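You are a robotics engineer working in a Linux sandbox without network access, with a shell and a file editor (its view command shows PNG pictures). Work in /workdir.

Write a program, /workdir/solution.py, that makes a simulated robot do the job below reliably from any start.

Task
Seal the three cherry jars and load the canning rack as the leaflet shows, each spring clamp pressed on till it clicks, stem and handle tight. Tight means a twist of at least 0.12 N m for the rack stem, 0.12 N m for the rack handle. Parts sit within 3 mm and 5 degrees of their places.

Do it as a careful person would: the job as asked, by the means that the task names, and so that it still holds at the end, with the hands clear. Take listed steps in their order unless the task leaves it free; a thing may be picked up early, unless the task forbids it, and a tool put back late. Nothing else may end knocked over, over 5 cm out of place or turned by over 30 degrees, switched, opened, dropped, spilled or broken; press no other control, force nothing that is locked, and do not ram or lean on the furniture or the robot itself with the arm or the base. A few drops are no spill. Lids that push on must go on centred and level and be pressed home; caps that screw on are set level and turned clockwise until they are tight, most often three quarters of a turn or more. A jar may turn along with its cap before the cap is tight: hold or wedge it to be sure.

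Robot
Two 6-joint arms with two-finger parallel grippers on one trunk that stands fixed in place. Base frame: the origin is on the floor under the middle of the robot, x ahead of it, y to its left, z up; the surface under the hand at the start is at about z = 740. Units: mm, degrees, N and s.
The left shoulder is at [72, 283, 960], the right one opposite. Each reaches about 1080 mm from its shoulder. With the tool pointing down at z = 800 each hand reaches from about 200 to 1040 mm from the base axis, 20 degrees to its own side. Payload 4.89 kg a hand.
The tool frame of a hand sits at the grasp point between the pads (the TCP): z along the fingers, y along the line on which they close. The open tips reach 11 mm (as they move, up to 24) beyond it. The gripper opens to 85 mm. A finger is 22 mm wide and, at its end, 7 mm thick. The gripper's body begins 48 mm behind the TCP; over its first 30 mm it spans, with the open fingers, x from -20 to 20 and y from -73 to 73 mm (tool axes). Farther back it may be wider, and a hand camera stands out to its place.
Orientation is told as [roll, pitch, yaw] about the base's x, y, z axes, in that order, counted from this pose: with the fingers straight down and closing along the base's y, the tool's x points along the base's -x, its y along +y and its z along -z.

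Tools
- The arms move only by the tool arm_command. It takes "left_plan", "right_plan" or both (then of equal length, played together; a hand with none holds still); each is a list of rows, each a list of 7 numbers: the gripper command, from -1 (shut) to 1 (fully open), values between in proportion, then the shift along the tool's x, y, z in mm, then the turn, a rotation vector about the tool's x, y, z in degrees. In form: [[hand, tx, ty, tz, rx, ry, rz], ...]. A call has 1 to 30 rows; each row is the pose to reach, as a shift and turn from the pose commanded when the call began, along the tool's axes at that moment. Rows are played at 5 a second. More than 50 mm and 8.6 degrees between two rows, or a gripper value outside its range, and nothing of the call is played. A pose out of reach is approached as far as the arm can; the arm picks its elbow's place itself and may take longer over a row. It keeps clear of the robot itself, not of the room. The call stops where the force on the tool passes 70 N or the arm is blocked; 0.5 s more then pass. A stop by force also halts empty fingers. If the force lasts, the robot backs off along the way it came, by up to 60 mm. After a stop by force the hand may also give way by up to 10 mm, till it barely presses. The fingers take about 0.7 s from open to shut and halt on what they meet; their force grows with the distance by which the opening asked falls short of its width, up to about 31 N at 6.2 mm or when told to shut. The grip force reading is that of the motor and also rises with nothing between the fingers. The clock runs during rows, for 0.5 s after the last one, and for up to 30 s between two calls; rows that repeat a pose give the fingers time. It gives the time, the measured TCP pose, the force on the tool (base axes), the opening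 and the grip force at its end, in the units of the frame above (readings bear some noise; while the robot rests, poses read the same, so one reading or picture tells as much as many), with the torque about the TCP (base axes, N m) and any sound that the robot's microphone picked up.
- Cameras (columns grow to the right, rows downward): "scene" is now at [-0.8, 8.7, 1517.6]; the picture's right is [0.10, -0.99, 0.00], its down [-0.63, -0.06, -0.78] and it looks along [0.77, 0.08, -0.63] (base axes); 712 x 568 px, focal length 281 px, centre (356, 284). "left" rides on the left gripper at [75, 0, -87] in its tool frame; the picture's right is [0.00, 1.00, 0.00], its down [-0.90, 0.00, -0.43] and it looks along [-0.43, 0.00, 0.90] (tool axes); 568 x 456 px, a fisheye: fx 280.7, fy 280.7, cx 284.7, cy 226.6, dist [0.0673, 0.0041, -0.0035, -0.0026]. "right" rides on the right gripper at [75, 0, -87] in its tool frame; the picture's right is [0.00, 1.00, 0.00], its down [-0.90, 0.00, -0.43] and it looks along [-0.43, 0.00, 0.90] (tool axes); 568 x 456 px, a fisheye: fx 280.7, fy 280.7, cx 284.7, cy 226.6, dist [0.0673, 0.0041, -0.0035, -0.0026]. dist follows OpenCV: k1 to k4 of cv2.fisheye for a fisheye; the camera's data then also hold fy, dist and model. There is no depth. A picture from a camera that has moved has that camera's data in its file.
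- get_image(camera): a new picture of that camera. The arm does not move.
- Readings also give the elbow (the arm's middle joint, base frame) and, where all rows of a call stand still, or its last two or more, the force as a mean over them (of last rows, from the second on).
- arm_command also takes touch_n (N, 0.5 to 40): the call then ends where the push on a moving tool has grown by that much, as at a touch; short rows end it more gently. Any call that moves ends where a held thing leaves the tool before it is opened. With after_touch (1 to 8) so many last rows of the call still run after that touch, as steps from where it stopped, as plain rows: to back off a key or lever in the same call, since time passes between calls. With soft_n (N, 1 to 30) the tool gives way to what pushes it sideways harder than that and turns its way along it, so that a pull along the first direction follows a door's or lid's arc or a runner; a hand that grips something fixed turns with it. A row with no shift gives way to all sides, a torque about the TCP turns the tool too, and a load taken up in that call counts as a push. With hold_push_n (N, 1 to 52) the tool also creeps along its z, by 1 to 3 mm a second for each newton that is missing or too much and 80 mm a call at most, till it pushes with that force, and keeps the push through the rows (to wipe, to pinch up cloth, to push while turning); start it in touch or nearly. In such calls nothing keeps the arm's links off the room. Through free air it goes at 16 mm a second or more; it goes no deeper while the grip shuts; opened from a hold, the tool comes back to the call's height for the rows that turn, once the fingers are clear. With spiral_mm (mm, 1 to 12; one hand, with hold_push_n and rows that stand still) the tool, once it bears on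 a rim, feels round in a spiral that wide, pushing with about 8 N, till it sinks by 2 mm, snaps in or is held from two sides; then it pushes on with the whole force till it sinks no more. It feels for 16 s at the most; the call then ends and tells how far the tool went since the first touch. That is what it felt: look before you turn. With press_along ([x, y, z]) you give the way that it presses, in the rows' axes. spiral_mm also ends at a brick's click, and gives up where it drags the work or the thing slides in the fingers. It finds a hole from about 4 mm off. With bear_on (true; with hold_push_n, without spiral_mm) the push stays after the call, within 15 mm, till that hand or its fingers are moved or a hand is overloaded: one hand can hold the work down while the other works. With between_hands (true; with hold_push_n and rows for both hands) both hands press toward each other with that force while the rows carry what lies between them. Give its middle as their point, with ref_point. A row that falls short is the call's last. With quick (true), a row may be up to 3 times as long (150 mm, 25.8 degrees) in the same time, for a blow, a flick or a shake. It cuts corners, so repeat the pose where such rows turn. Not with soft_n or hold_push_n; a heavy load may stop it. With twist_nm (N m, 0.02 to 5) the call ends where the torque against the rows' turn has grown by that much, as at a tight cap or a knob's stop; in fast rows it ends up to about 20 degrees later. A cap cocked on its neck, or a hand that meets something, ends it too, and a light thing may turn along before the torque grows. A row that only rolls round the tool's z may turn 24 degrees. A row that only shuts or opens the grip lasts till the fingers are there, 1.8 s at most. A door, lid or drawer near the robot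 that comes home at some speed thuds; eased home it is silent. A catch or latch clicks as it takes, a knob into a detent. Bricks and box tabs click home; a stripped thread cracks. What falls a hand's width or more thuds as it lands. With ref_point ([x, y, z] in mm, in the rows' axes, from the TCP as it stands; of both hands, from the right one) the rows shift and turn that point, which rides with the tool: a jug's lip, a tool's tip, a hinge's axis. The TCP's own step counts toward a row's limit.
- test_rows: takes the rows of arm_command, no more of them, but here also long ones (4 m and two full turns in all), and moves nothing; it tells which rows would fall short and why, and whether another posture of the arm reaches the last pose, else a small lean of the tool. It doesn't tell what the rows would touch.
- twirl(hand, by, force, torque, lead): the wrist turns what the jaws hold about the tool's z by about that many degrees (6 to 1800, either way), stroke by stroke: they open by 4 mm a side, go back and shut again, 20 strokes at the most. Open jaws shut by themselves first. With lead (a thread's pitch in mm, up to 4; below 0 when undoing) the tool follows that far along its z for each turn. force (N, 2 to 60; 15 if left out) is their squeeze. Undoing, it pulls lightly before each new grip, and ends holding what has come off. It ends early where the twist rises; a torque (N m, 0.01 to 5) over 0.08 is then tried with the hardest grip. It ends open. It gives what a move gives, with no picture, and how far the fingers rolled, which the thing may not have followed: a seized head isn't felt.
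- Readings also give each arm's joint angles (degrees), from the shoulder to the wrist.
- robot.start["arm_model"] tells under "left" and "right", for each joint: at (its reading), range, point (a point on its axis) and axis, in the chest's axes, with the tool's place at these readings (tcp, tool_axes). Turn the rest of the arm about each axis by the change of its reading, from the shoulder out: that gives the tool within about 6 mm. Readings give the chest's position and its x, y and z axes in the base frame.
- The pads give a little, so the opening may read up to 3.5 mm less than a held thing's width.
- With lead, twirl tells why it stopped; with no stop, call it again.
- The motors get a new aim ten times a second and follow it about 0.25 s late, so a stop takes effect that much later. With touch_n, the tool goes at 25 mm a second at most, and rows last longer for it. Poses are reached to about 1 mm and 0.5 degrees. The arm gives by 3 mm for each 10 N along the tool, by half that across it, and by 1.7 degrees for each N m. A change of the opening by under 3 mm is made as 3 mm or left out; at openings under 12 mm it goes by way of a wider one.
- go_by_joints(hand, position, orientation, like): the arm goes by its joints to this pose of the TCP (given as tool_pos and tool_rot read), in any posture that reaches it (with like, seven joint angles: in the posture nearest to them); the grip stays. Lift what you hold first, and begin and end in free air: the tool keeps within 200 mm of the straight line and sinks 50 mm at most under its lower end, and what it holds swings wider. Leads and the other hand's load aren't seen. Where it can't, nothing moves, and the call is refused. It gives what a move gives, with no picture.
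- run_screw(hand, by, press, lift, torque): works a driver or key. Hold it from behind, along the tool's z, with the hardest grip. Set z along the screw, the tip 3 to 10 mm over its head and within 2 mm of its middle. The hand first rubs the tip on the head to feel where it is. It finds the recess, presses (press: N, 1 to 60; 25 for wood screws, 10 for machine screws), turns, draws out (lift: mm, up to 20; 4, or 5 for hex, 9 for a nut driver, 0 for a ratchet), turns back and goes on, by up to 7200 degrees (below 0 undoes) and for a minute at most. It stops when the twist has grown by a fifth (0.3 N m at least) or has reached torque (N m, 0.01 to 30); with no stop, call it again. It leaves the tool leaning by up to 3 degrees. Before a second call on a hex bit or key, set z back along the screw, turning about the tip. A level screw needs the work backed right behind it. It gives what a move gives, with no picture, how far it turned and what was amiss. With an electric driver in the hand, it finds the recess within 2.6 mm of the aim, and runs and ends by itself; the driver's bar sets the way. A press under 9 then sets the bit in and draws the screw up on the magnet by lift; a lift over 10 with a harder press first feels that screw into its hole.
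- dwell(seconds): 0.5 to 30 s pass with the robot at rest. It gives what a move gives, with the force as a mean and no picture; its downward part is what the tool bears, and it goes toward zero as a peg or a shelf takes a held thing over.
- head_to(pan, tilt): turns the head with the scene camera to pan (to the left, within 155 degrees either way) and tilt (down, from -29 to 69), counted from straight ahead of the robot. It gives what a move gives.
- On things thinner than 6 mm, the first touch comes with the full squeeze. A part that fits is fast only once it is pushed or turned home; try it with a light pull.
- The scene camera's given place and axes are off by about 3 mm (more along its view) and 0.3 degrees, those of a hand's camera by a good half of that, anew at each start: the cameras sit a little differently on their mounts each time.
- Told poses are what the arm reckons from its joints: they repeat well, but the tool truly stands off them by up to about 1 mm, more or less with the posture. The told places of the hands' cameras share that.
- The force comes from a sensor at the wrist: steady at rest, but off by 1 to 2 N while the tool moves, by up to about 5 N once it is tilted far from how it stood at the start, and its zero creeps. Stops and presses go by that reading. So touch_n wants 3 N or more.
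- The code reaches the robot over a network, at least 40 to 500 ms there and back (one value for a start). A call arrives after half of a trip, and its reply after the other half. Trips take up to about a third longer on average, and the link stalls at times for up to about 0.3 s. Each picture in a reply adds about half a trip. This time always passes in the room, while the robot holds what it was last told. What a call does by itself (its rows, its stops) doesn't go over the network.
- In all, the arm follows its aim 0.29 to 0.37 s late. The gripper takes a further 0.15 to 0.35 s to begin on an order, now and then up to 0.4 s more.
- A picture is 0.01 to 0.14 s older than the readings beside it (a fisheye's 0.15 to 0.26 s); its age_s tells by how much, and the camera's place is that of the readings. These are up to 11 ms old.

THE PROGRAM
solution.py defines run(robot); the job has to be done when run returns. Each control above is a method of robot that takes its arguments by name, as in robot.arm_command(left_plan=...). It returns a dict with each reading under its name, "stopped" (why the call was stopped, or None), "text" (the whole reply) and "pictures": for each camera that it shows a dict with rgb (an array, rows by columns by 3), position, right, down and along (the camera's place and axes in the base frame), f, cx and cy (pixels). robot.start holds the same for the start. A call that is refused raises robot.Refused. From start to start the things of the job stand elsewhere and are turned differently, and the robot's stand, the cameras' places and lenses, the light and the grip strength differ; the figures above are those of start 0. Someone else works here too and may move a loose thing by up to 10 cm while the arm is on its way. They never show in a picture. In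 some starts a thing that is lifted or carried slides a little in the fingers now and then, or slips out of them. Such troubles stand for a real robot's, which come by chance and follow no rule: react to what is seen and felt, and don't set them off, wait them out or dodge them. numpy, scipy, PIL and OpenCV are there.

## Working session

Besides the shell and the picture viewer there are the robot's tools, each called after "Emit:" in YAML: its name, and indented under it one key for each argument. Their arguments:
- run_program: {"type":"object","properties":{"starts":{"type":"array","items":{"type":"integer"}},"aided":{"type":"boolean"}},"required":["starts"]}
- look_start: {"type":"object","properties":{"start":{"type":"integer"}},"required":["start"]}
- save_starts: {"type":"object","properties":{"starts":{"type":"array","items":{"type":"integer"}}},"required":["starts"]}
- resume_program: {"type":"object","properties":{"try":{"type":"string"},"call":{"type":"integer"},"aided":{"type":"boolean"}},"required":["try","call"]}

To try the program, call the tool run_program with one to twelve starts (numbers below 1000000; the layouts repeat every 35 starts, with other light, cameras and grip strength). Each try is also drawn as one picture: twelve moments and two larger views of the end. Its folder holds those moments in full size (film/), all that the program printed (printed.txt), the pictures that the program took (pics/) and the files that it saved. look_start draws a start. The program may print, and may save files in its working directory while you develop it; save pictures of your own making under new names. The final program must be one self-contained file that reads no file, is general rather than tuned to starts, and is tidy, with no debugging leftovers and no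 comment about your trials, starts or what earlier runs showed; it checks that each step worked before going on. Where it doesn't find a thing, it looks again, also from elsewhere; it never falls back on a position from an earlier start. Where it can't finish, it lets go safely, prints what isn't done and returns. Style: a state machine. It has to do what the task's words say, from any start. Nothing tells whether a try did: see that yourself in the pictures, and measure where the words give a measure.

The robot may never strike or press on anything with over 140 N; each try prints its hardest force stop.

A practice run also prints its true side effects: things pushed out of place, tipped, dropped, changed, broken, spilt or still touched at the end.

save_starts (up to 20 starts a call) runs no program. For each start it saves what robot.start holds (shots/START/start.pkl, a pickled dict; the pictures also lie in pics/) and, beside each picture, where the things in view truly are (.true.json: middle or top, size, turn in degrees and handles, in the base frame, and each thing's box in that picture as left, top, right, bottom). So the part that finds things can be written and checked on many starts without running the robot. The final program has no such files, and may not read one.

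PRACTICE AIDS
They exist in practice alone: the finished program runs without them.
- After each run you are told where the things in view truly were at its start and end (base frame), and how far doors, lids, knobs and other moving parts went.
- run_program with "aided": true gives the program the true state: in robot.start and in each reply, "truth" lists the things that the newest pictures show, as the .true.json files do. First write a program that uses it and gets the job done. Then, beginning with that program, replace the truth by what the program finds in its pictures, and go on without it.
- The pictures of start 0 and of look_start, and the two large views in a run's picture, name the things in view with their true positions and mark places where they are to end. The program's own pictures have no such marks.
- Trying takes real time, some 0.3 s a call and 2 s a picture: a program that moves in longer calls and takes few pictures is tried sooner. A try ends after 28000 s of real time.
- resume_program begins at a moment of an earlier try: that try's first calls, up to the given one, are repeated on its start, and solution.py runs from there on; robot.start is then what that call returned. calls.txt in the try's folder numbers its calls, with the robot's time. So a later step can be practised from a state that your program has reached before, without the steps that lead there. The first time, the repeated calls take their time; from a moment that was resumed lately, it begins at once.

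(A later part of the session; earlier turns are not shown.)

```bash
cd /workdir && cat src/40_fit.py src/45_parts.py src/50_rack.py
```

```text
# --------------------------------------------------------------------------- fitting shapes to edges
#
# A cue turns colour profiles, taken across a contour from the inside outward,
# into the strength of the edge that the contour should show.

def change(profiles):
    return profiles[:, 2:-6] - profiles[:, 6:-2]


def level_of(profiles):
    return profiles.mean((1, 2))[:, None] + 25


def any_edge(rgb):
    return np.linalg.norm(change(rgb), axis=2) / level_of(rgb) / 0.13


def faint_edge(rgb):
    return any_edge(rgb) * 2.4


def dark_inside(rgb):
    return -change(rgb[..., 1]) / level_of(rgb) / 0.16


def orange_inside(rgb):
    return change(rgb[..., 0] - rgb[..., 1]) / level_of(rgb) / 0.10


def wood_inside(rgb):
    return change(rgb @ np.float32([1, -0.7, -0.3])) / level_of(rgb) / 0.02


def bright_line(rgb):
    grey = rgb @ np.float32([0.15, 0.3, 0.55])
    sides = grey[:, :-8], grey[:, 8:]
    return (grey[:, 4:-4] - 0.3 * np.minimum(*sides) - 0.7 * np.maximum(*sides)) / level_of(rgb) / 0.06


def circle(radius, z, count=36, start=0.0):
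    return np.array([at_height(radius * heading(start + 360 * k / count), z) for k in range(count)])


def lathe(*profile, count=24):
    return np.vstack([circle(radius, z, count) for radius, z in profile])


def along(corners, spacing, closed=False):
    """Evenly spaced points on a polyline, and its direction at each."""
    corners = np.vstack([corners, corners[:1]]) if closed else np.asarray(corners, float)
    legs = np.diff(corners, axis=0)
    ends = np.concatenate([[0], np.cumsum(np.linalg.norm(legs, axis=1))])
    count = max(1, round(ends[-1] / spacing))
    stations = (np.arange(count) + 0.5) * ends[-1] / count
    leg = np.searchsorted(ends, stations) - 1
    return corners[leg] + unit(legs[leg]) * (stations - ends[leg])[:, None], unit(legs[leg])


class Line:
    """A contour fixed on a part. Its inside lies to the left, as seen from above the part."""

    def __init__(self, corners, cue, closed=True, spacing=4.0, facing=None):
        self.points, self.tangents = along(corners, spacing, closed)
        self.cue, self.facing = cue, facing

    def seen_from(self, eye):
        rays = unit(self.points - eye)
        across = np.cross(rays, self.tangents) * (1 if eye[2] > self.points[0, 2] else -1)
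        keep = np.linalg.norm(across, axis=1) > 0.45
        if self.facing is not None:
            keep &= -rays @ self.facing > 0.55
        return self.points[keep], unit(across[keep])


class Outline:
    """The silhouette of a convex solid, without the stretch that another solid covers."""

    def __init__(self, corners, cue, spacing=4.0, hidden_by=None):
        self.corners, self.cue, self.spacing, self.hidden_by = corners, cue, spacing, hidden_by

    def seen_from(self, eye):
        middle = self.corners.mean(0)
        view = swing(middle - eye, Z + 1e-6 * X)

        def flat(points):
            q = (points - eye) @ view.T
            return (q[:, :2] / q[:, 2:] * 1000).astype(np.float32)

        hull = cv2.convexHull(flat(self.corners), returnPoints=False)[:, 0]
        points, tangents = along(self.corners[hull], self.spacing, closed=True)
        across = np.cross(unit(points - eye), tangents)
        keep = np.linalg.norm(across, axis=1) > 0.45
        if self.hidden_by is not None:
            cover = cv2.convexHull(flat(self.hidden_by))
            keep &= np.array([cv2.pointPolygonTest(cover, tuple(map(float, q)), True) < -3 for q in flat(points)])
        across *= np.sign(np.sum(across * (points - middle), axis=1, keepdims=True))
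        return points[keep], unit(across[keep])


@dataclass
class Hold:
    """A way to take a part, in the part's own frame."""
    point: tuple                # lies midway between the pads
    width: float
    depths: tuple               # how far the fingertips go below the point, best first
    across: tuple = ()          # the ways the fingers may close; none for any way round the axis
    gap: float = 7.0            # room left between each pad and the part
    lean: float = 55.0          # how far the fingers may lean
    mounts: bool = True         # whether the part can go onto the rack from this hold
    gropes: bool = False        # whether the fingers go on toward the best depth until they touch what the part lies on
    asides: tuple = (0,)        # how far off the middle the open fingers may stand, to drag the part as they shut

    @property
    def opening(self):
        return self.width + 2 * self.gap


@dataclass(eq=False)
class Kind:
    """A kind of part, described about the middle of its foot as it stands upright."""
    name: str
    contours: list
    skin: np.ndarray
    middle: np.ndarray
    holds: list = field(default_factory=list)
    least_score: float = 0.3


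@dataclass(eq=False)
class Thing:
    kind: Kind
    p: np.ndarray
    R: np.ndarray
    score: float = 0.0

    def place(self, points):
        return self.p + points @ self.R.T

    def moved(self, shift=0.0, spin=np.eye(3)):
        """A copy that is turned about its middle and shifted."""
        return Thing(self.kind, self.middle + shift + spin @ (self.p - self.middle), spin @ self.R, self.score)

    def within(self, p, R):
        """A copy that is told in the frame of a hand or of the rack."""
        return Thing(self.kind, (self.p - p) @ R, R.T @ self.R)

    def carried_by(self, p, R):
        """The reverse of within."""
        return Thing(self.kind, p + R @ self.p, R @ self.R)

    @property
    def middle(self):
        return self.place(self.kind.middle)

    @property
    def tilt(self):
        return angle_between(self.R[:, 2], Z)

    @property
    def yaw(self):
        return bearing(self.R[:, 0])


def edge_candidates(thing, picture, reach):
    """For each visible contour point: its place, its outward direction, and the edges found along that."""
    eye = (picture.position - thing.p) @ thing.R
    pixel = np.linalg.norm(eye - thing.kind.middle) / picture.focal[0]
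    half = math.ceil(reach / pixel * 2) + 5
    steps = np.arange(-half, half + 1) * pixel / 2
    found = []
    for contour in thing.kind.contours:
        points, outward = contour.seen_from(eye)
        points, outward = thing.place(points), outward @ thing.R.T
        keep = picture.shows(picture.project(points))
        if not keep.any():
            continue
        points, outward = points[keep], outward[keep]
        sideways = np.cross(outward, unit(points - picture.position))[:, None] * pixel * 1.3
        line = points[:, None] + outward[:, None] * steps[:, None]
        raw = contour.cue(sum(picture.colours(picture.project(line + k * sideways)) for k in (-1, 0, 1)) / 3)
        before, here, after = raw[:, :-2], raw[:, 1:-1], raw[:, 2:]
        peak = (here > before) & (here >= after) & (here > 0) & picture.shows(picture.project(line[:, 5:-5]))
        offsets = steps[5:-5] + pixel / 4 * peak * (after - before) / np.maximum(2 * here - before - after, 1e-6)
        found.append((points, outward, offsets, peak * here ** 2 / (here ** 2 + 1)))
    if not found:
        return None
    return (*(np.concatenate(part) for part in zip(*found)), max(0.55, 0.8 * pixel))


def agreement(thing, pictures):
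    """How much of the thing's contours the pictures show where they should be, from 0 to 1."""
    total, count = 0.0, 10
    for picture in pictures:
        candidates = edge_candidates(thing, picture, 3)
        if candidates:
            _, _, offsets, strengths, width = candidates
            total += (strengths * np.exp(-0.5 * (offsets / width) ** 2)).max(1).sum()
            count += len(offsets)
    return float(total / count)


def fit(thing, pictures, slack, reach=8.0, axes=np.eye(3)):
    """Moves a thing until its contours lie on the pictures' edges.

    slack tells how far it may be off: three shifts and three turns, along the given axes.
    """
    start = thing
    stiffness = np.diag(1 / np.square(np.concatenate([slack[:3], np.radians(slack[3:])])))
    for spread in (reach / 2, reach / 4, reach / 8):
        views = [view for view in (edge_candidates(thing, p, max(3, 2.2 * spread)) for p in pictures) if view]
        rows = [np.hstack([outward @ axes, np.cross(points - thing.middle, outward) @ axes])
                for points, outward, *_ in views]
        drift = np.concatenate([(thing.middle - start.middle) @ axes, np.radians(turn_vector(thing.R @ start.R.T)) @ axes])
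        x = np.zeros(6)
        for sigma in np.geomspace(spread, spread / 2, 7):
            normal, pull = stiffness.copy(), -stiffness @ drift
            for jacobian, (_, _, offsets, strengths, width) in zip(rows, views):
                near = strengths * np.exp(-0.5 * ((offsets - (jacobian @ x)[:, None]) / max(sigma, width)) ** 2)
                weight = 0.35 / (width ** 2 + 0.25 * sigma ** 2) / (near.sum(1) + 0.25)
                normal += (jacobian.T * near.sum(1) * weight) @ jacobian
                pull += jacobian.T @ ((near * offsets).sum(1) * weight)
            x = np.linalg.solve(normal, pull)
        thing = thing.moved(axes @ x[:3], turn(axes @ x[3:], math.degrees(1)))
    thing.score = agreement(thing, pictures)
    return thing


# --------------------------------------------------------------------------- the parts' shapes

def solid(*profile):
    """Points on the surface of a turned part, close enough together for collision checks."""
    outline, _ = along([(radius, 0, z) for radius, z in profile], 3)
    stations = [(radius, z) for radius, _, z in outline] + list(profile)
    return np.vstack([circle(radius, z, max(1, round(radius * 1.8))) for radius, z in stations])


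def filled(xs, ys, zs, spacing=3):
    return box(*(np.linspace(low, high, math.ceil((high - low) / spacing) + 1) for low, high in (xs, ys, zs)))


def make_jar():
    body = (24, 0), (26, 3), (26, 62)
    contours = [Outline(lathe((24, 4), (24, 57)), dark_inside),
                Line(circle(18.5, 68), dark_inside, spacing=3, facing=Z),
                Outline(lathe(*body), any_edge, hidden_by=lathe((28, 63), (28, 66))),
                Outline(lathe((28, 63), (28, 66)), any_edge),
                Outline(lathe((21.5, 66), (21.5, 74)), any_edge, hidden_by=lathe((28, 63), (28, 66)))]
    skin = solid((0, 0), *body, (28, 63), (28, 66), (21.5, 66), (21.5, 74), (0, 74))
    holds = [Hold((0, 0, 64.5), 56, (19,), lean=20), Hold((0, 0, 33), 52, (16,), gap=9, mounts=False)]
    return Kind('jar', contours, skin, 35 * Z, holds, 0.3)


def make_ring():
    rim = [at_height(28 * heading(angle), 2) for angle in np.linspace(11, 349, 36)]
    tab = [(27.5, -5, 2), (36, -5, 2), (36, 5, 2), (27.5, 5, 2)]
    contours = [Line(rim, orange_inside, closed=False), Line(circle(22.5, 2)[::-1], orange_inside),
                Line(tab, orange_inside, closed=False, spacing=1.2)]
    skin = np.vstack([solid((22.5, 0), (28, 0), (28, 2), (22.5, 2)), filled((28, 36), (-5, 5), (0, 2))])
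    return Kind('ring', contours, skin, 1 * Z, [Hold((43.5, 0, 1), 10, (4.5, -0.3, -2.5, -5), (Y,), gap=6, lean=12, gropes=True)], 0.35)


def make_lid():
    contours = [Outline(lathe((28, 0.5), (28, 10), count=36), faint_edge, spacing=2.5),
                Line(circle(21.75, 5.5), faint_edge, spacing=8)]
    holds = [Hold((0, 0, 6), 56, (3.5, 1.5), gap=6, lean=20)]
    return Kind('lid', contours, solid((22, 0), (28, 0), (28, 11), (0, 11)), 6 * Z, holds, 0.3)


def make_clamp():
    half = [(6, 26), (16, 33.5), (24, 33.5), (29.5, 27), (29.5, 9), (27.3, 6), (30, 0)]
    profile = np.array([(-x, 0, z) for x, z in half[::-1]] + [(x, 0, z) for x, z in half], float)
    contours = []
    for side in (Y, -Y):
        contours += [Line(profile + 7 * side, bright_line, closed=False, spacing=2, facing=side),
                     Line(profile + 7 * side, any_edge, closed=False, spacing=6, facing=-side),
                     Line(profile[3:-3] + 7 * side, any_edge, closed=False, spacing=2.5, facing=Z)]
    contours += [Line([corner - 7 * Y, corner + 7 * Y], any_edge, closed=False, facing=Z) for corner in profile[3:-3]]
    strip = np.vstack([along(profile, 2.5)[0], profile])
    lying = dict(depths=(5, 2.5, 0), gap=5, mounts=False, asides=(0, -2.5, 2.5))
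    holds = [Hold((0, 0, 28), 14, (4, 1), (Y,), gap=6, lean=20),
             Hold((0, 0, 15), 60, (5, 2.5), (X,), gap=9, mounts=False),
             Hold((0, 0, 15), 60, across=(X,), **lying),
             Hold((0, 0, 28), 4.5, across=(Z,), lean=20, **lying),
             *(Hold((0, 0, z), 60, across=(X,), **lying) for z in (25, 33)),
             *(Hold((x, 0, 13), 3, across=(X,), lean=12, **lying) for x in (-28.5, 28.5)),
             *(Hold((x, 0, 17), 34, across=(unit(vec(-x, 0, 140)),), lean=12, **lying) for x in (-26, 26))]
    return Kind('clamp', contours, np.vstack([strip + y * Y for y in np.linspace(-7, 7, 5)]), 21 * Z, holds, 0.34)


def make_wheel():
    contours = [Outline(lathe((60, 0), (60, 3.5), count=48), any_edge, spacing=6),
                Line(circle(49.5, 2, 48)[::-1], any_edge, spacing=8),
                Line(circle(12, 11.5), any_edge, spacing=3), Line(circle(4.2, 12), any_edge, spacing=2)]
    spokes = []
    for angle in range(0, 360, 60):
        for side in (-2.5, 2.5):
            contours.append(Line(np.array([(17, side, 2.5), (46, side, 2.5)]) @ turn(Z, angle).T, any_edge, False, 6))
        spokes.append(filled((12, 50), (-2.5, 2.5), (0, 3.5)) @ turn(Z, angle).T)
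    skin = np.vstack([solid((50, 0), (60, 0), (60, 3.5), (50, 3.5)), solid((12, 0), (12, 12), (4, 12)), *spokes])
    return Kind('wheel', contours, skin, 3 * Z, [Hold((0, 0, 8.5), 24, (3,), gap=6, lean=20)], 0.45)


def make_handle():
    knob, neck = ((9.5, 11), (19.4, 18), (19.4, 29), (16.5, 32)), ((9, 0), (9, 12))
    contours = [Outline(lathe(*knob), dark_inside, 2.5, hidden_by=lathe(*neck)),
                Outline(lathe(*neck), dark_inside, 2, hidden_by=lathe(*knob))]
    return Kind('handle', contours, solid((4, 0), neck[0], *knob, (0, 32)), 21 * Z, [Hold((0, 0, 23.5), 39, (9.5, 6))], 0.42)


def make_stem():
    hexagon = np.vstack([circle(11.2, z, 6) for z in (52, 87)])
    thread = lathe((4, 87), (4, 107.5), count=12)
    contours = [Outline(hexagon, dark_inside, 2, hidden_by=thread), Outline(thread, any_edge, 2.5, hidden_by=hexagon)]
    skin = solid((6, 0), (6, 52), (10.5, 52), (10.5, 87), (4, 87), (4, 108), (0, 108))
    holds = [Hold((0, 0, 69), 20, (16, 7), tuple(heading(angle) for angle in (30, 90, 150)))]
    return Kind('stem', contours, skin, 58 * Z, holds, 0.42)


def with_shaft(stem):
    """The stem as it shows when it is out of its socket."""
    hexagon = stem.contours[0].corners
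    shaft = [Outline(lathe((6, 10), (6, 52)), any_edge, 3, hidden_by=hexagon),
             Outline(lathe((7.5, 0), (7.5, 10)), any_edge, 1, hidden_by=lathe((6, 10), (6, 52)))]
    return replace(stem, contours=stem.contours + shaft)


def make_board(blocks=()):
    def rectangle(x, y, length, width, z):
        return np.array([(x + a * length / 2, y + b * width / 2, z) for a, b in ((-1, -1), (1, -1), (1, 1), (-1, 1))])
    top = rectangle(0, 0, 299, 260, 8)
    contours = [Line(top, wood_inside, spacing=10)] + [Line(rectangle(x, 75, 27.5, 52, 33.5), any_edge) for x in blocks]
    return Kind('board', contours, top, 8 * Z)


BLOCKS_AT, SOCKET_AT = (-110, -55, 0), vec(100, 75, 8)
BOARD_FACE = filled((-150, 150), (-130, 130), (8, 8), 2)
RAILS = np.vstack([filled((x - 26, x + 26), (y - 3, y + 3), (16, 16), 2) for x in (-100, 0, 100) for y in (-13, 13)])
HOLDERS = np.vstack([solid((13, 33.5), (0, 33.5)) + at_height(SOCKET_AT, 0),
                     *(filled((x - 14, x + 14), (49, 101), (33.5, 33.5)) for x in BLOCKS_AT)])

JAR, RING, LID, CLAMP = make_jar(), make_ring(), make_lid(), make_clamp()
WHEEL, HANDLE, STEM = make_wheel(), make_handle(), make_stem()
BARE_STEM = with_shaft(STEM)
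BOARD, PARTS_BOARD = make_board(), make_board(BLOCKS_AT)


# --------------------------------------------------------------------------- the rack

PLATE_TOP = TABLE + 7
SEATS = circle(54, 0, 3)
RACK_HOLES = np.array([radius * heading(60 + 120 * k + angle) for k in range(3)
                       for radius, angle in ((40, 0), (60, 0), (80, 0), (78, 13), (78, -13))])


def make_rack():
    """The rack's frame lies in the middle of its plate's top, with x toward a seat."""
    collar = solid((27, 11), (30.5, 11))
    skin = np.vstack([solid((95, -7), (95, 0), (0, 0)), solid((4, 17), (0, 17)), *(collar + seat for seat in SEATS)])
    return Kind('rack', [], skin, 0 * Z, [Hold((0, 0, 10), 8, (4,), gap=5.5, lean=20)])


RACK = make_rack()


def spot_rack(pictures, low, high):
    """Searches an area for the pattern of the rack's dark holes."""
    grid = Map(low, high, 2.0)

    def dark_spots(rgb, _):
        grey = rgb.mean(2)
        closed = cv2.morphologyEx(blur(grey, 0.7), cv2.MORPH_CLOSE, np.ones((9, 9)))
        return ramp(1 - blur(grey, 1.0) / (closed + 5), 0.1, 0.5)

    spots = blur(grid.fuse(pictures, PLATE_TOP, dark_spots), 0.7)
    spots -= blur(spots, 5)
    score, yaws = grid.match(spots[..., None], lambda yaw: (RACK_HOLES @ turn(Z, yaw).T, [0] * 15), range(120, 240, 2))
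    cell = np.unravel_index(score.argmax(), score.shape)
    return posed(RACK, at_height(grid.xy[cell], PLATE_TOP), float(yaws[cell])) if score[cell] > 0.12 else None


def hole_pixels(picture, rack):
    """The numbers and pixel positions of those holes that the picture shows whole."""
    patch = np.moveaxis(np.indices((49, 49)) - 24, 0, -1) * 0.4
    radius = np.linalg.norm(patch, axis=2)
    numbers, pixels = [], []
    for number, hole in enumerate(rack.place(RACK_HOLES)):
        for _ in range(4):
            seen = picture.project(hole + np.dstack([patch, 0 * radius]))
            grey = picture.colours(seen).mean(2)
            plate, dark = np.median(grey[(radius > 7) & (radius < 9)]), np.percentile(grey[radius < 7], 15)
            weight = ramp((plate - grey) / (plate - dark + 1e-6), 0.3, 0.7) * (radius < 7.5)
            hole = hole + at_height((patch * weight[..., None]).sum((0, 1)) / (weight.sum() + 1e-6), 0)
        misfit = np.abs(weight - ramp(-radius, -5.4, -4.6)).sum() * 0.16
        if picture.shows(seen).all() and dark < 0.8 * plate and misfit < 17:
            numbers.append(number)
            pixels.append(picture.project(hole))
    return numbers, np.array(pixels).reshape(-1, 2)


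def fit_rack(pictures, rack, calibrate=False):
    """Fits the rack to its holes, and on request the camera's mount too. None if too few holes agree."""
    arm = pictures[0].arm
    lens = arm.lens
    for _ in range(2):
        sightings = [hole_pixels(picture, rack) for picture in pictures]
        if sum(len(numbers) for numbers, _ in sightings) < 4:
            return None

        def misses(x):
            holes = posed(RACK, x[:3], x[3]).place(RACK_HOLES)
            if calibrate:
                for picture in pictures:
                    picture.mount(x[4:])
            errors = [(picture.project(holes[numbers]) - pixels).ravel()
                      for picture, (numbers, pixels) in zip(pictures, sightings)]
            priors = [(x[2] - PLATE_TOP) * 0.6], x[4:7] * 0.25, x[7:] * 2.5
            return np.concatenate([*errors, *priors])

        result = least_squares(misses, [*rack.p, rack.yaw, *(lens if calibrate else [])], loss='soft_l1', f_scale=0.4)
        rack, lens = posed(RACK, result.x[:3], result.x[3]), result.x[4:]
    errors = np.linalg.norm(misses(result.x)[:-7 if calibrate else -1].reshape(-1, 2), axis=1)
    if (errors < 1.6).sum() < max(4, 0.6 * len(errors)):
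        return None
    if calibrate:
        arm.lens = lens
    return rack
```

```bash
cd /workdir && cat src/55_find.py src/60_plan.py
```

```text
# --------------------------------------------------------------------------- finding the parts

LEVEL = 4, 4, 0.05, 0.1, 0.1, 5     # the slack of a thing whose height and tilt are known


class Ground:
    """What loose parts may rest on: the table, the boards, and the rack with what is on it."""

    def __init__(self, boards, fixtures):
        self.boards, self.fixtures, self.relief = boards, fixtures, Relief(fixtures)

    def under(self, points):
        """The height of what lies under each point; what rises well above a point stands beside it."""
        tops = self.relief.tops(points, 2)
        height = np.where(tops < points[:, 2] + 20, tops, PLATE_TOP)
        for board in self.boards:
            x, y, _ = ((points - board.p) @ board.R).T
            height[(np.abs(x) < 150) & (np.abs(y) < 130) & (height < BOARD_TOP)] = BOARD_TOP
            if board.kind is BOARD:
                height[(np.abs(x) < 130) & (np.abs(wrap(x, 100)) < 27) & (np.abs(np.abs(y) - 13) < 3)] = BOARD_TOP + 8
        return height


def settle(thing, ground):
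    """Lets a thing sink and tip until it rests on the ground."""
    for _ in range(4):
        skin = thing.place(thing.kind.skin)
        arms, gaps = skin - thing.middle, skin[:, 2] - ground.under(skin)
        low = gaps < gaps.min() + 14
        rise = np.column_stack([np.ones(low.sum()), arms[low, :2], -arms[low, :2]])
        x = linprog([1, 0.6, 0.6, 0.6, 0.6], -rise, gaps[low], bounds=[(None, None)] + [(0, 0.15)] * 4).x
        slope = x[1:3] - x[3:]
        thing = thing.moved(x[0] * Z, turn(vec(slope[1], -slope[0], 0), math.degrees(1)))
        if np.abs(slope).max() < 0.01:
            break
    return thing


def posed(kind, middle, yaw=0.0, tilt=0.0):
    """A part with its middle at a point, tipped about its own x and turned to a yaw."""
    R = turn(Z, yaw) @ turn(X, tilt)
    return Thing(kind, middle - R @ kind.middle, R)


def best_views(pictures, point, count):
    """The nearest pictures that show a point and its surroundings."""
    def cost(picture):
        hidden = 1 - picture.shows(picture.project(point + circle(30, 0, 8))).mean()
        return np.linalg.norm(picture.position - point) * (1 + hidden)
    return sorted(pictures, key=cost)[:count]


def spot_boards(pictures):
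    """The boards to the left and to the right, found by their wooden colour and their size."""
    grid = Map((450, -750), (1200, 800), 4.0)
    warmth = blur(grid.fuse(pictures, BOARD_TOP, lambda rgb, _: log_ratio(rgb, 0, 1) + 0.3 * log_ratio(rgb, 1, 2)), 0.8)
    falls = np.dstack([shifted(warmth, -dx, -dy) - shifted(warmth, dx, dy) for dx, dy in ((1, 0), (0, 1), (-1, 0), (0, -1))])
    layers = np.clip(falls / 0.05, -1, 1)
    points, tangents = along(BOARD.skin * (1, 1, 0), 12, closed=True)

    def template(yaw):
        return points @ turn(Z, yaw).T, [round(bearing(tangent) / 90 - 1) % 4 for tangent in tangents]

    score, yaws = grid.match(layers, template, range(-20, 21))
    boards = [posed(BOARD, at_height(grid.xy[cell], BOARD_TOP), float(yaws[cell])) for cell in grid.peaks(score, 300, 0.4, 2)]
    boards = [fit(board, best_views(pictures, board.p, 4), (20, 20, 0.1, 0.1, 0.1, 10), 14) for board in boards]
    if len(boards) < 2 or min(board.score for board in boards) < 0.2:
        return None
    left, right = sorted(boards, key=lambda board: -board.p[1])
    right = Thing(PARTS_BOARD, right.p, right.R)
    return [left, fit(right, best_views(pictures, right.place(vec(-55, 75, 0)), 4), (5, 5, 0.1, 0.1, 0.1, 3), 6)]


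def redness(rgb, _):
    red = log_ratio(rgb, 0, 1)
    return ramp(red, 0.25, 0.6) * ramp(red - 1.6 * log_ratio(rgb, 1, 2), -0.25, 0.1)


def orangeness(rgb, _):
    red = log_ratio(rgb, 0, 1)
    return ramp(red - 0.3 * log_ratio(rgb, 1, 2), 0.13, 0.3) * ramp(log_ratio(rgb, 1, 2), 0.12, 0.3)


def blueness(rgb, _):
    return ramp(log_ratio(rgb, 2, 1) + 0.5 * log_ratio(rgb, 2, 0), 0.1, 0.45)


def blackness(rgb, picture):
    return ramp(-rgb.max(2) / picture.brightness, -0.42, -0.24)


def steeliness(rgb, _):
    return ramp(log_ratio(rgb, 2, 1), -0.4, -0.1)


def directed(derivative):
    """A cue with one layer for each 22.5 degrees of direction across a contour."""
    def cue(rgb, _):
        return np.dstack([derivative(rgb, *heading(22.5 * k)[:2].tolist()) for k in range(8)])
    return cue


def shifted(image, dx, dy):
    return cv2.warpAffine(image, np.float32([[1, 0, -dy], [0, 1, -dx]]), image.shape[1::-1], borderMode=cv2.BORDER_REPLICATE)


def crisp_edge(rgb, dx, dy):
    def slope(u, v, span):
        return shifted(rgb, u * span, v * span) - shifted(rgb, -u * span, -v * span)
    across = np.linalg.norm(slope(dx, dy, 1) - 0.25 * slope(dx, dy, 3.5), axis=2)
    excess = (across - np.linalg.norm(slope(-dy, dx, 1), axis=2) * 0.7) / (blur(rgb.mean(2), 3) + 25)
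    return ramp(excess, 0, 0.05)


def thin_line(rgb, dx, dy):
    grey = rgb @ np.float32([0.15, 0.3, 0.55])
    grey = (grey + shifted(grey, -dy, dx) + shifted(grey, dy, -dx)) / 3
    sides = np.maximum(shifted(grey, 2 * dx, 2 * dy), shifted(grey, -2 * dx, -2 * dy))
    return ramp((grey - sides) / (blur(grey, 3) + 25), 0.005, 0.09)


def contour_template(points, tangents):
    def template(yaw):
        angles = np.degrees(np.arctan2(tangents[:, 1], tangents[:, 0])) + yaw + 90
        return points @ turn(Z, yaw).T, np.rint(angles / 22.5).astype(int) % 8
    return template


def region_template(inside, outside):
    """Colour that is to be found at some points (layer 0) and missed at others (layer 1)."""
    return lambda yaw: (np.vstack([inside, outside]) @ turn(Z, yaw).T, [0] * len(inside) + [1] * len(outside))


def spot(kind, pictures, low, high, allowed, lift=0):
    """Rough poses in an area at which a part of this kind may be, best first. lift raises the search over the table."""
    grid = Map(low, high, 1.25 if kind in (LID, CLAMP) else 2.0)
    hints = []

    def note(z, tilt, score, yaws):
        points = np.dstack([grid.xy, np.full(grid.shape, z + lift)])
        for cell in grid.peaks(np.where(allowed(points), score, -1), 25, 0.01, 12):
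            hints.append(replace(posed(kind, points[cell], float(yaws[cell]), tilt), score=float(score[cell])))

    def colour(cue, z, inside, outside, yaws=(0,), tilt=0):
        layer = blur(grid.fuse(pictures, z + lift, cue), 0.7)
        note(z, tilt, *grid.match(np.dstack([layer, -layer]), region_template(inside, outside), yaws))

    def contour(derivative, z, shape, yaws=(0,), tilt=0):
        layers = blur(grid.fuse(pictures, z + lift, directed(derivative)), 0.6)
        note(z, tilt, *grid.match(layers - layers.mean(2, keepdims=True), contour_template(*shape), yaws))

    disc = lathe((5, 0), (10, 0), (15, 0))
    if kind is JAR:
        for z in 767, 800:
            colour(redness, z, disc, circle(42, 0))
    elif kind is RING:
        for z in 745, 757:
            colour(orangeness, z, circle(25.3, 0), lathe((17, 0), (34, 0), count=18))
    elif kind is WHEEL:
        colour(blueness, 748, circle(55, 0), circle(66, 0))
    elif kind is HANDLE:
        colour(blackness, 765, disc, circle(32, 0, 72))
    elif kind is STEM:
        for z, tilt in (755, 90), (812, 0):
            colour(blackness, z, lathe((4, 0), (8, 0)), circle(22, 0, 48), tilt=tilt)
    elif kind is LID:
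        for z in 747, 755:
            contour(crisp_edge, z, along(circle(28, 0), 3, True))
    else:
        lying, edge = posed(CLAMP, np.zeros(3), 0, 90), CLAMP.contours[0]
        for z in 754, 762:
            contour(thin_line, z, (lying.place(edge.points), edge.tangents @ lying.R.T), range(0, 360, 5), 90)
        beside = np.vstack([filled((-26, 26), (y, y), (0, 0)) for y in (-14, -12, 12, 14)])
        colour(steeliness, 779, filled((-26, 26), (-3, 3), (0, 0)), beside, range(0, 180, 10))
    return sorted(hints, key=score_of, reverse=True)


def guesses(hint, ground):
    """The ways in which a part may stand or lie near a rough pose."""
    kind, point = hint.kind, hint.middle

    def resting(yaws, tilt):
        return [settle(posed(kind, point, yaw, tilt), ground) for yaw in yaws]

    def near_edges(step, yaw=0, tilt=0):
        """Beside an edge, a small shift decides whether the part tips over it."""
        found = resting([yaw], tilt)
        for angle in range(0, 360, 90):
            other = settle(posed(kind, point + step * heading(angle), yaw, tilt), ground)
            if all(angle_between(other.R[:, 2], thing.R[:, 2]) + angle_between(other.R[:, 1], thing.R[:, 1]) > 7
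                   or abs(other.middle[2] - thing.middle[2]) > 4 for thing in found):
                found.append(other)
        return found

    def spun(things, angles):
        return [thing.moved(0, turn(thing.R[:, 2], angle)) for thing in things for angle in angles]

    if kind is JAR:
        return near_edges(14) + resting(range(0, 360, 30), 90)
    if kind is HANDLE:
        return near_edges(6) + resting([0], 180) + resting(range(0, 360, 40), 60)
    if kind is LID:
        return near_edges(6)
    if kind is WHEEL:
        return spun(resting([0], 0), range(0, 60, 8))
    if kind is RING:
        return spun(near_edges(6), range(0, 360, 15))
    if kind is STEM:
        if hint.tilt > 45:
            return resting(range(0, 360, 20), 90)
        return [posed(kind, at_height(point, BOARD_TOP + 58), yaw) for yaw in (0, 20, 40)]
    if 45 < hint.tilt < 135:
        return near_edges(6, bearing(hint.R[:, 2]) + 90, 90)
    return spun(resting([hint.yaw], 0) + resting([hint.yaw], 180), (-10, 0, 10))


def refit(thing, pictures, ground, reach=4):
    """Fits a loose thing anew, resting on what is under it wherever the pictures allow that."""
    free = fit(thing, pictures, (reach, reach, 2, 4, 4, 8), reach)
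    if thing.kind is STEM and free.tilt < 15:
        return fit(posed(STEM, at_height(free.middle, BOARD_TOP + 58), free.yaw), pictures, LEVEL, 8)
    rested = settle(free, ground)
    if abs(rested.middle[2] - free.middle[2]) > 7 or angle_apart(rested.R, free.R) > 10:
        return free
    rested = fit(rested, pictures, LEVEL, 5)
    return rested if rested.score > 0.8 * free.score else free


def examine(hint, pictures, ground, reach=12):
    """The pose near a rough one that explains the pictures best."""
    def rough(guess):
        return fit(guess, pictures, (reach, reach, 2, 4, 4, 15), reach)

    best = max(map(rough, guesses(hint, ground)), key=score_of)
    if hint.kind is JAR and best.tilt > 45:
        turned = best.moved(0, turn(Z, 180))
        others = [rough(jar.moved(step * jar.R[:, 2])) for jar in (best, turned) for step in (-12, 0, 12)]
        best = max([best] + others, key=score_of)
    return refit(best, pictures, ground)


def score_of(thing):
    return thing.score


def footprint(thing):
    """How near to a thing's middle no other thing's middle can be."""
    return {RACK: 100, WHEEL: 62, JAR: 40, RING: 40, LID: 40}.get(thing.kind, 19)


def find(kind, count, pictures, ground, others, area):
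    """Up to so many parts of a kind that the pictures show in an area of the table, apart from the other things."""
    def allowed(points):
        free = ~in_leaflet(ground.boards, points)
        for other in others:
            for core in other.place(np.outer((12, 37, 62), Z)) if other.kind is JAR else [other.middle]:
                free &= np.linalg.norm((points - core)[..., :2], axis=-1) > footprint(other)
        return free

    board, hints = ground.boards[1], spot(kind, pictures, *area, allowed)
    if kind is CLAMP:
        hints = [posed(CLAMP, board.place(vec(x, 75, 23)), board.yaw + 90) for x in BLOCKS_AT] + hints[:33]
    elif kind is STEM:
        hints = [posed(STEM, board.place(SOCKET_AT + 58 * Z))] + hints[:8]
    else:
        hints = hints[:2 * count + 2]
    found = []
    for hint in hints:
        sure = [thing for thing in found if thing.score > kind.least_score + 0.15]
        if len(sure) < count and all(apart(hint.middle, thing.middle) > footprint(thing) for thing in sure):
            thing = examine(hint, best_views(pictures, hint.middle, 3), ground)
            if thing.score > kind.least_score and allowed(thing.middle):
                found.append(thing)
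                found.sort(key=score_of, reverse=True)
                found = [a for k, a in enumerate(found) if all(apart(a.middle, b.middle) > footprint(b) for b in found[:k])]
    return found[:count]


def find_on_rack(kind, pictures, ground):
    """A part that has fallen onto the rack or against it, or None."""
    rack = ground.fixtures[0]

    def allowed(points):
        free = np.linalg.norm((points - rack.p)[..., :2], axis=-1) < 150
        for other in ground.fixtures:
            if other.kind is kind:
                free &= np.linalg.norm(points - other.middle, axis=-1) > 25
        return free

    found = []
    for lift in (7, 75):
        for hint in spot(kind, pictures, rack.p - 190, rack.p + 190, allowed, lift)[:5]:
            found.append(examine(hint, best_views(pictures, hint.middle, 4), ground))
    found = [thing for thing in found if thing.score > kind.least_score + 0.05 and allowed(thing.middle)]
    return max(found, key=score_of, default=None)


def in_leaflet(boards, points):
    """Whether points lie where the leaflet stands, behind the gap between the boards."""
    middle = (boards[0].p + boards[1].p) / 2
    return (points[..., 0] > middle[0] + 165) & (np.abs(points[..., 1] - middle[1]) < 235)


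# --------------------------------------------------------------------------- planning

@lru_cache(maxsize=None)
def finger_points(opening):
    tip, face = tip_reach(opening), opening / 2
    finger = np.vstack([filled((-11, 11), (face, face + 7.5), (tip - 12, tip)),
                        filled((-11, 11), (face, face + 14), (tip - 36, tip - 12), 5)])
    return np.vstack([finger, finger * (1, -1, 1)])


@lru_cache(maxsize=None)
def hand_points(opening):
    """The fingers' links, the gripper's body, its housing and its camera."""
    tip, face = tip_reach(opening), opening / 2
    links = np.vstack([filled((-17, 17), (face, face + reach), (tip - up, tip - up), 9)
                       for up, reach in ((32, 19), (41, 25), (50, 30), (59, 34))])
    return np.vstack([links, links * (1, -1, 1), filled((-20, 20), (-73, 73), (-78, -48), 12),
                      filled((-58, 40), (-42, 42), (-190, -78), 15), filled((55, 97), (-20, 20), (-120, -80), 12)])


TALLEST = TABLE + 128
SLIDES = {JAR: 26, STEM: 26}    # how far the long parts can slide down and yet stay in the fingers
WRIST_BALL = lathe((0, -62), (22, -58), (42, -46), (56, -26), (62, 0), count=18)


def bulk_points(arm, p, R, opening):
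    """The hand without its fingers, and the wrist, at a pose."""
    joints = p - 242 * R[:, 2], arm.wrist(p, R[:, 2])[0]
    return np.vstack([p + hand_points(opening) @ R.T, *(joint + WRIST_BALL for joint in joints)])


class Relief:
    """The height of whatever stands on the table, on a millimetre grid."""

    LOW, SHAPE = vec(250, -800), (1050, 1650)

    def __init__(self, things, boards=(), floor=TABLE):
        self.heights = np.full(self.SHAPE, floor, np.float32)
        self.widened = {}
        surfaces = [thing.place(thing.kind.skin) for thing in things]
        if boards:
            leaflet = filled((0, 200), (-225, 225), (0, 0), 2.5)
            leaflet[:, 2] = np.minimum(2 * leaflet[:, 0], 280)
            surfaces += [leaflet + (boards[0].p + boards[1].p) / 2 + 160 * X, boards[0].place(RAILS),
                         boards[1].place(HOLDERS), *(board.place(BOARD_FACE) for board in boards)]
        for points in surfaces:
            np.maximum.at(self.heights, self.cells(points), points[:, 2])

    def cells(self, points):
        return tuple(np.clip(np.rint(points[:, :2] - self.LOW).astype(int), 0, np.array(self.SHAPE) - 1).T)

    def tops(self, points, margin):
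        """The height of the tallest thing within a margin of each point."""
        if margin not in self.widened:
            disc = cv2.getStructuringElement(cv2.MORPH_ELLIPSE, (2 * margin + 1,) * 2)
            self.widened[margin] = cv2.dilate(self.heights, disc)
        return self.widened[margin][self.cells(points)]

    def headroom(self, points, margin):
        return float((points[:, 2] - self.tops(points, margin)).min())

    def room(self, arm, p, R, hold):
        """How far the fingers keep from other things as the hand comes down to a pose; 0 if it can't."""
        if not (arm.reaches(p, R, 6) and arm.reaches(p + 70 * Z, R)):
            return 0
        if self.headroom(bulk_points(arm, p, R, hold.opening), 8) < 4:
            return 0
        fingers = p + np.vstack([finger_points(hold.opening), finger_points(hold.width)]) @ R.T
        return next((margin for margin in (8, 5, 3, 2) if self.headroom(fingers, margin) > 1.1), 0)


@dataclass
class Grip:
    """A pose of the tool for taking a part, and how the part then lies in the hand."""
    hold: Hold
    p: np.ndarray
    R: np.ndarray
    load: Thing
    cost: float
    further: float      # how much deeper the fingers may feel their way


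def closing_ways(thing, hold):
    """Level directions in which the fingers may close, each with the part's direction that it lines up."""
    axis = thing.R[:, 2]
    if hold.across:
        ways = [sign * thing.R @ across for across in hold.across for sign in (1, -1)]
        return [(unit(at_height(way, 0)), way) for way in ways if abs(way[2]) < 0.55]
    first = bearing(axis) + 90 if 2 < thing.tilt < 178 else 0
    levels = [heading(first + angle) for angle in range(0, 360, 15)]
    return [(level, unit(level - axis * (level @ axis))) for level in levels if abs(level @ axis) < 0.25]


def grips(arm, thing, relief):
    """All the ways in which an arm can take a thing, best first."""
    found = []
    for rank, hold in enumerate(thing.kind.holds):
        point = thing.place(vec(*hold.point))
        for closing, way in closing_ways(thing, hold):
            R_held = swing(way, closing) @ thing.R
            held = Thing(thing.kind, point - R_held @ hold.point, R_held)
            for lean in (0, 6, -6, 12, -12, 20, -20, 28, -28, 35, -35, 45, -45, 55, -55):
                if abs(lean) > hold.lean:
                    break
                down = turn(closing, lean) @ -Z
                R = np.column_stack([np.cross(closing, down), closing, down])
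                for aside, (shallower, depth) in product(hold.asides, enumerate(hold.depths)):
                    past = (depth - 11 * abs(math.sin(math.radians(lean)))) / -down[2]
                    p = point + (past - tip_reach(hold.width)) * down
                    room = relief.room(arm, p + aside * closing, R, hold)
                    if room:
                        cost = (60 / room + 0.5 * abs(lean) + 2 * angle_between(way, closing) + 4 * rank + 8 * shallower
                                + 3 * abs(aside) + 0.03 * abs(arm.roll(p, R) - arm.roll(arm.p, arm.R)))
                        further = hold.gropes * (hold.depths[0] - depth)
                        found.append(Grip(hold, p + aside * closing, R, held.within(p, R), cost, further))
                        break
    return sorted(found, key=lambda grip: grip.cost)


def tool_for(load, goal):
    """The tool's pose at which what it holds has the goal's pose."""
    R = goal.R @ load.R.T
    return goal.p - R @ load.p, R


def stood_on(load, place, up):
    """Poses, at all yaws, in which a load rests on a place with this direction of its own pointing up."""
    R = swing(FINGERS_DOWN @ load.R @ up, Z) @ FINGERS_DOWN @ load.R
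    thing = Thing(load.kind, np.zeros(3), R)
    thing = thing.moved(place - at_height(thing.middle, thing.place(thing.kind.skin)[:, 2].min()))
    return [thing.moved(0, turn(Z, yaw)) for yaw in range(0, 360, 20)]


def lean_at(load, goal):
    return angle_between(tool_for(load, goal)[1][:, 2], -Z)


def best_goal(arm, load, hold, goals, relief):
    """That one of several poses to which a load is brought most easily; None if there is no room at any."""
    options = []
    for goal in goals:
        p, R = tool_for(load, goal)
        room = relief.room(arm, p, R, hold) if abs(R[2, 1]) < 0.2 and lean_at(load, goal) < 62 else 0
        if room:
            roll = arm.roll(p, R)
            cost = 60 / room + 0.03 * abs(roll - arm.roll(arm.p, arm.R)) + 0.1 * max(0, abs(roll) - 130)
            options.append((cost + 0.3 * lean_at(load, goal) + 0.1 * max(0, 900 - arm.wrist(p, R[:, 2])[0][2]), goal))
    return min(options, key=lambda option: option[0])[1] if options else None


def view_pose(arm, point, relief, distance, yaw=None):
    """A pose from which the hand's camera looks down on a point, near to a yaw if one is wanted."""
    wanted = bearing(-arm.R[:, 0]) if yaw is None else yaw
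    options = []
    for offset in range(-180, 180, 20):
        for lean in range(0, 40, 5):
            R = tool_axes(wanted + offset, lean, bearing(point - arm.base))
            p = point - distance * R @ vec(-0.14, 0, 0.99) - R @ CAMERA_ON_TOOL
            p = p + Z * max(0, 16 - relief.headroom(carried_points(arm, p, R), 14))
            if arm.reaches(p, R, 4):
                options.append((lean + 0.12 * abs(offset) + 0.1 * p[2] + 0.03 * abs(arm.roll(p, R)), p, R))
                break
    if not options:
        raise Failed(f'the {arm.side} camera cannot be brought over {np.round(point)}')
    return min(options, key=lambda option: option[0])[1:]


def carried_points(arm, p, R):
    """All that moves with the tool, at a pose."""
    opening = round(arm.opening)
    points = [bulk_points(arm, p, R, opening), p + finger_points(opening) @ R.T]
    if arm.load:
        points.append(arm.load.carried_by(p, R).place(arm.load.kind.skin) - SLIDES.get(arm.load.kind, 0) * Z)
    return np.vstack(points)
```

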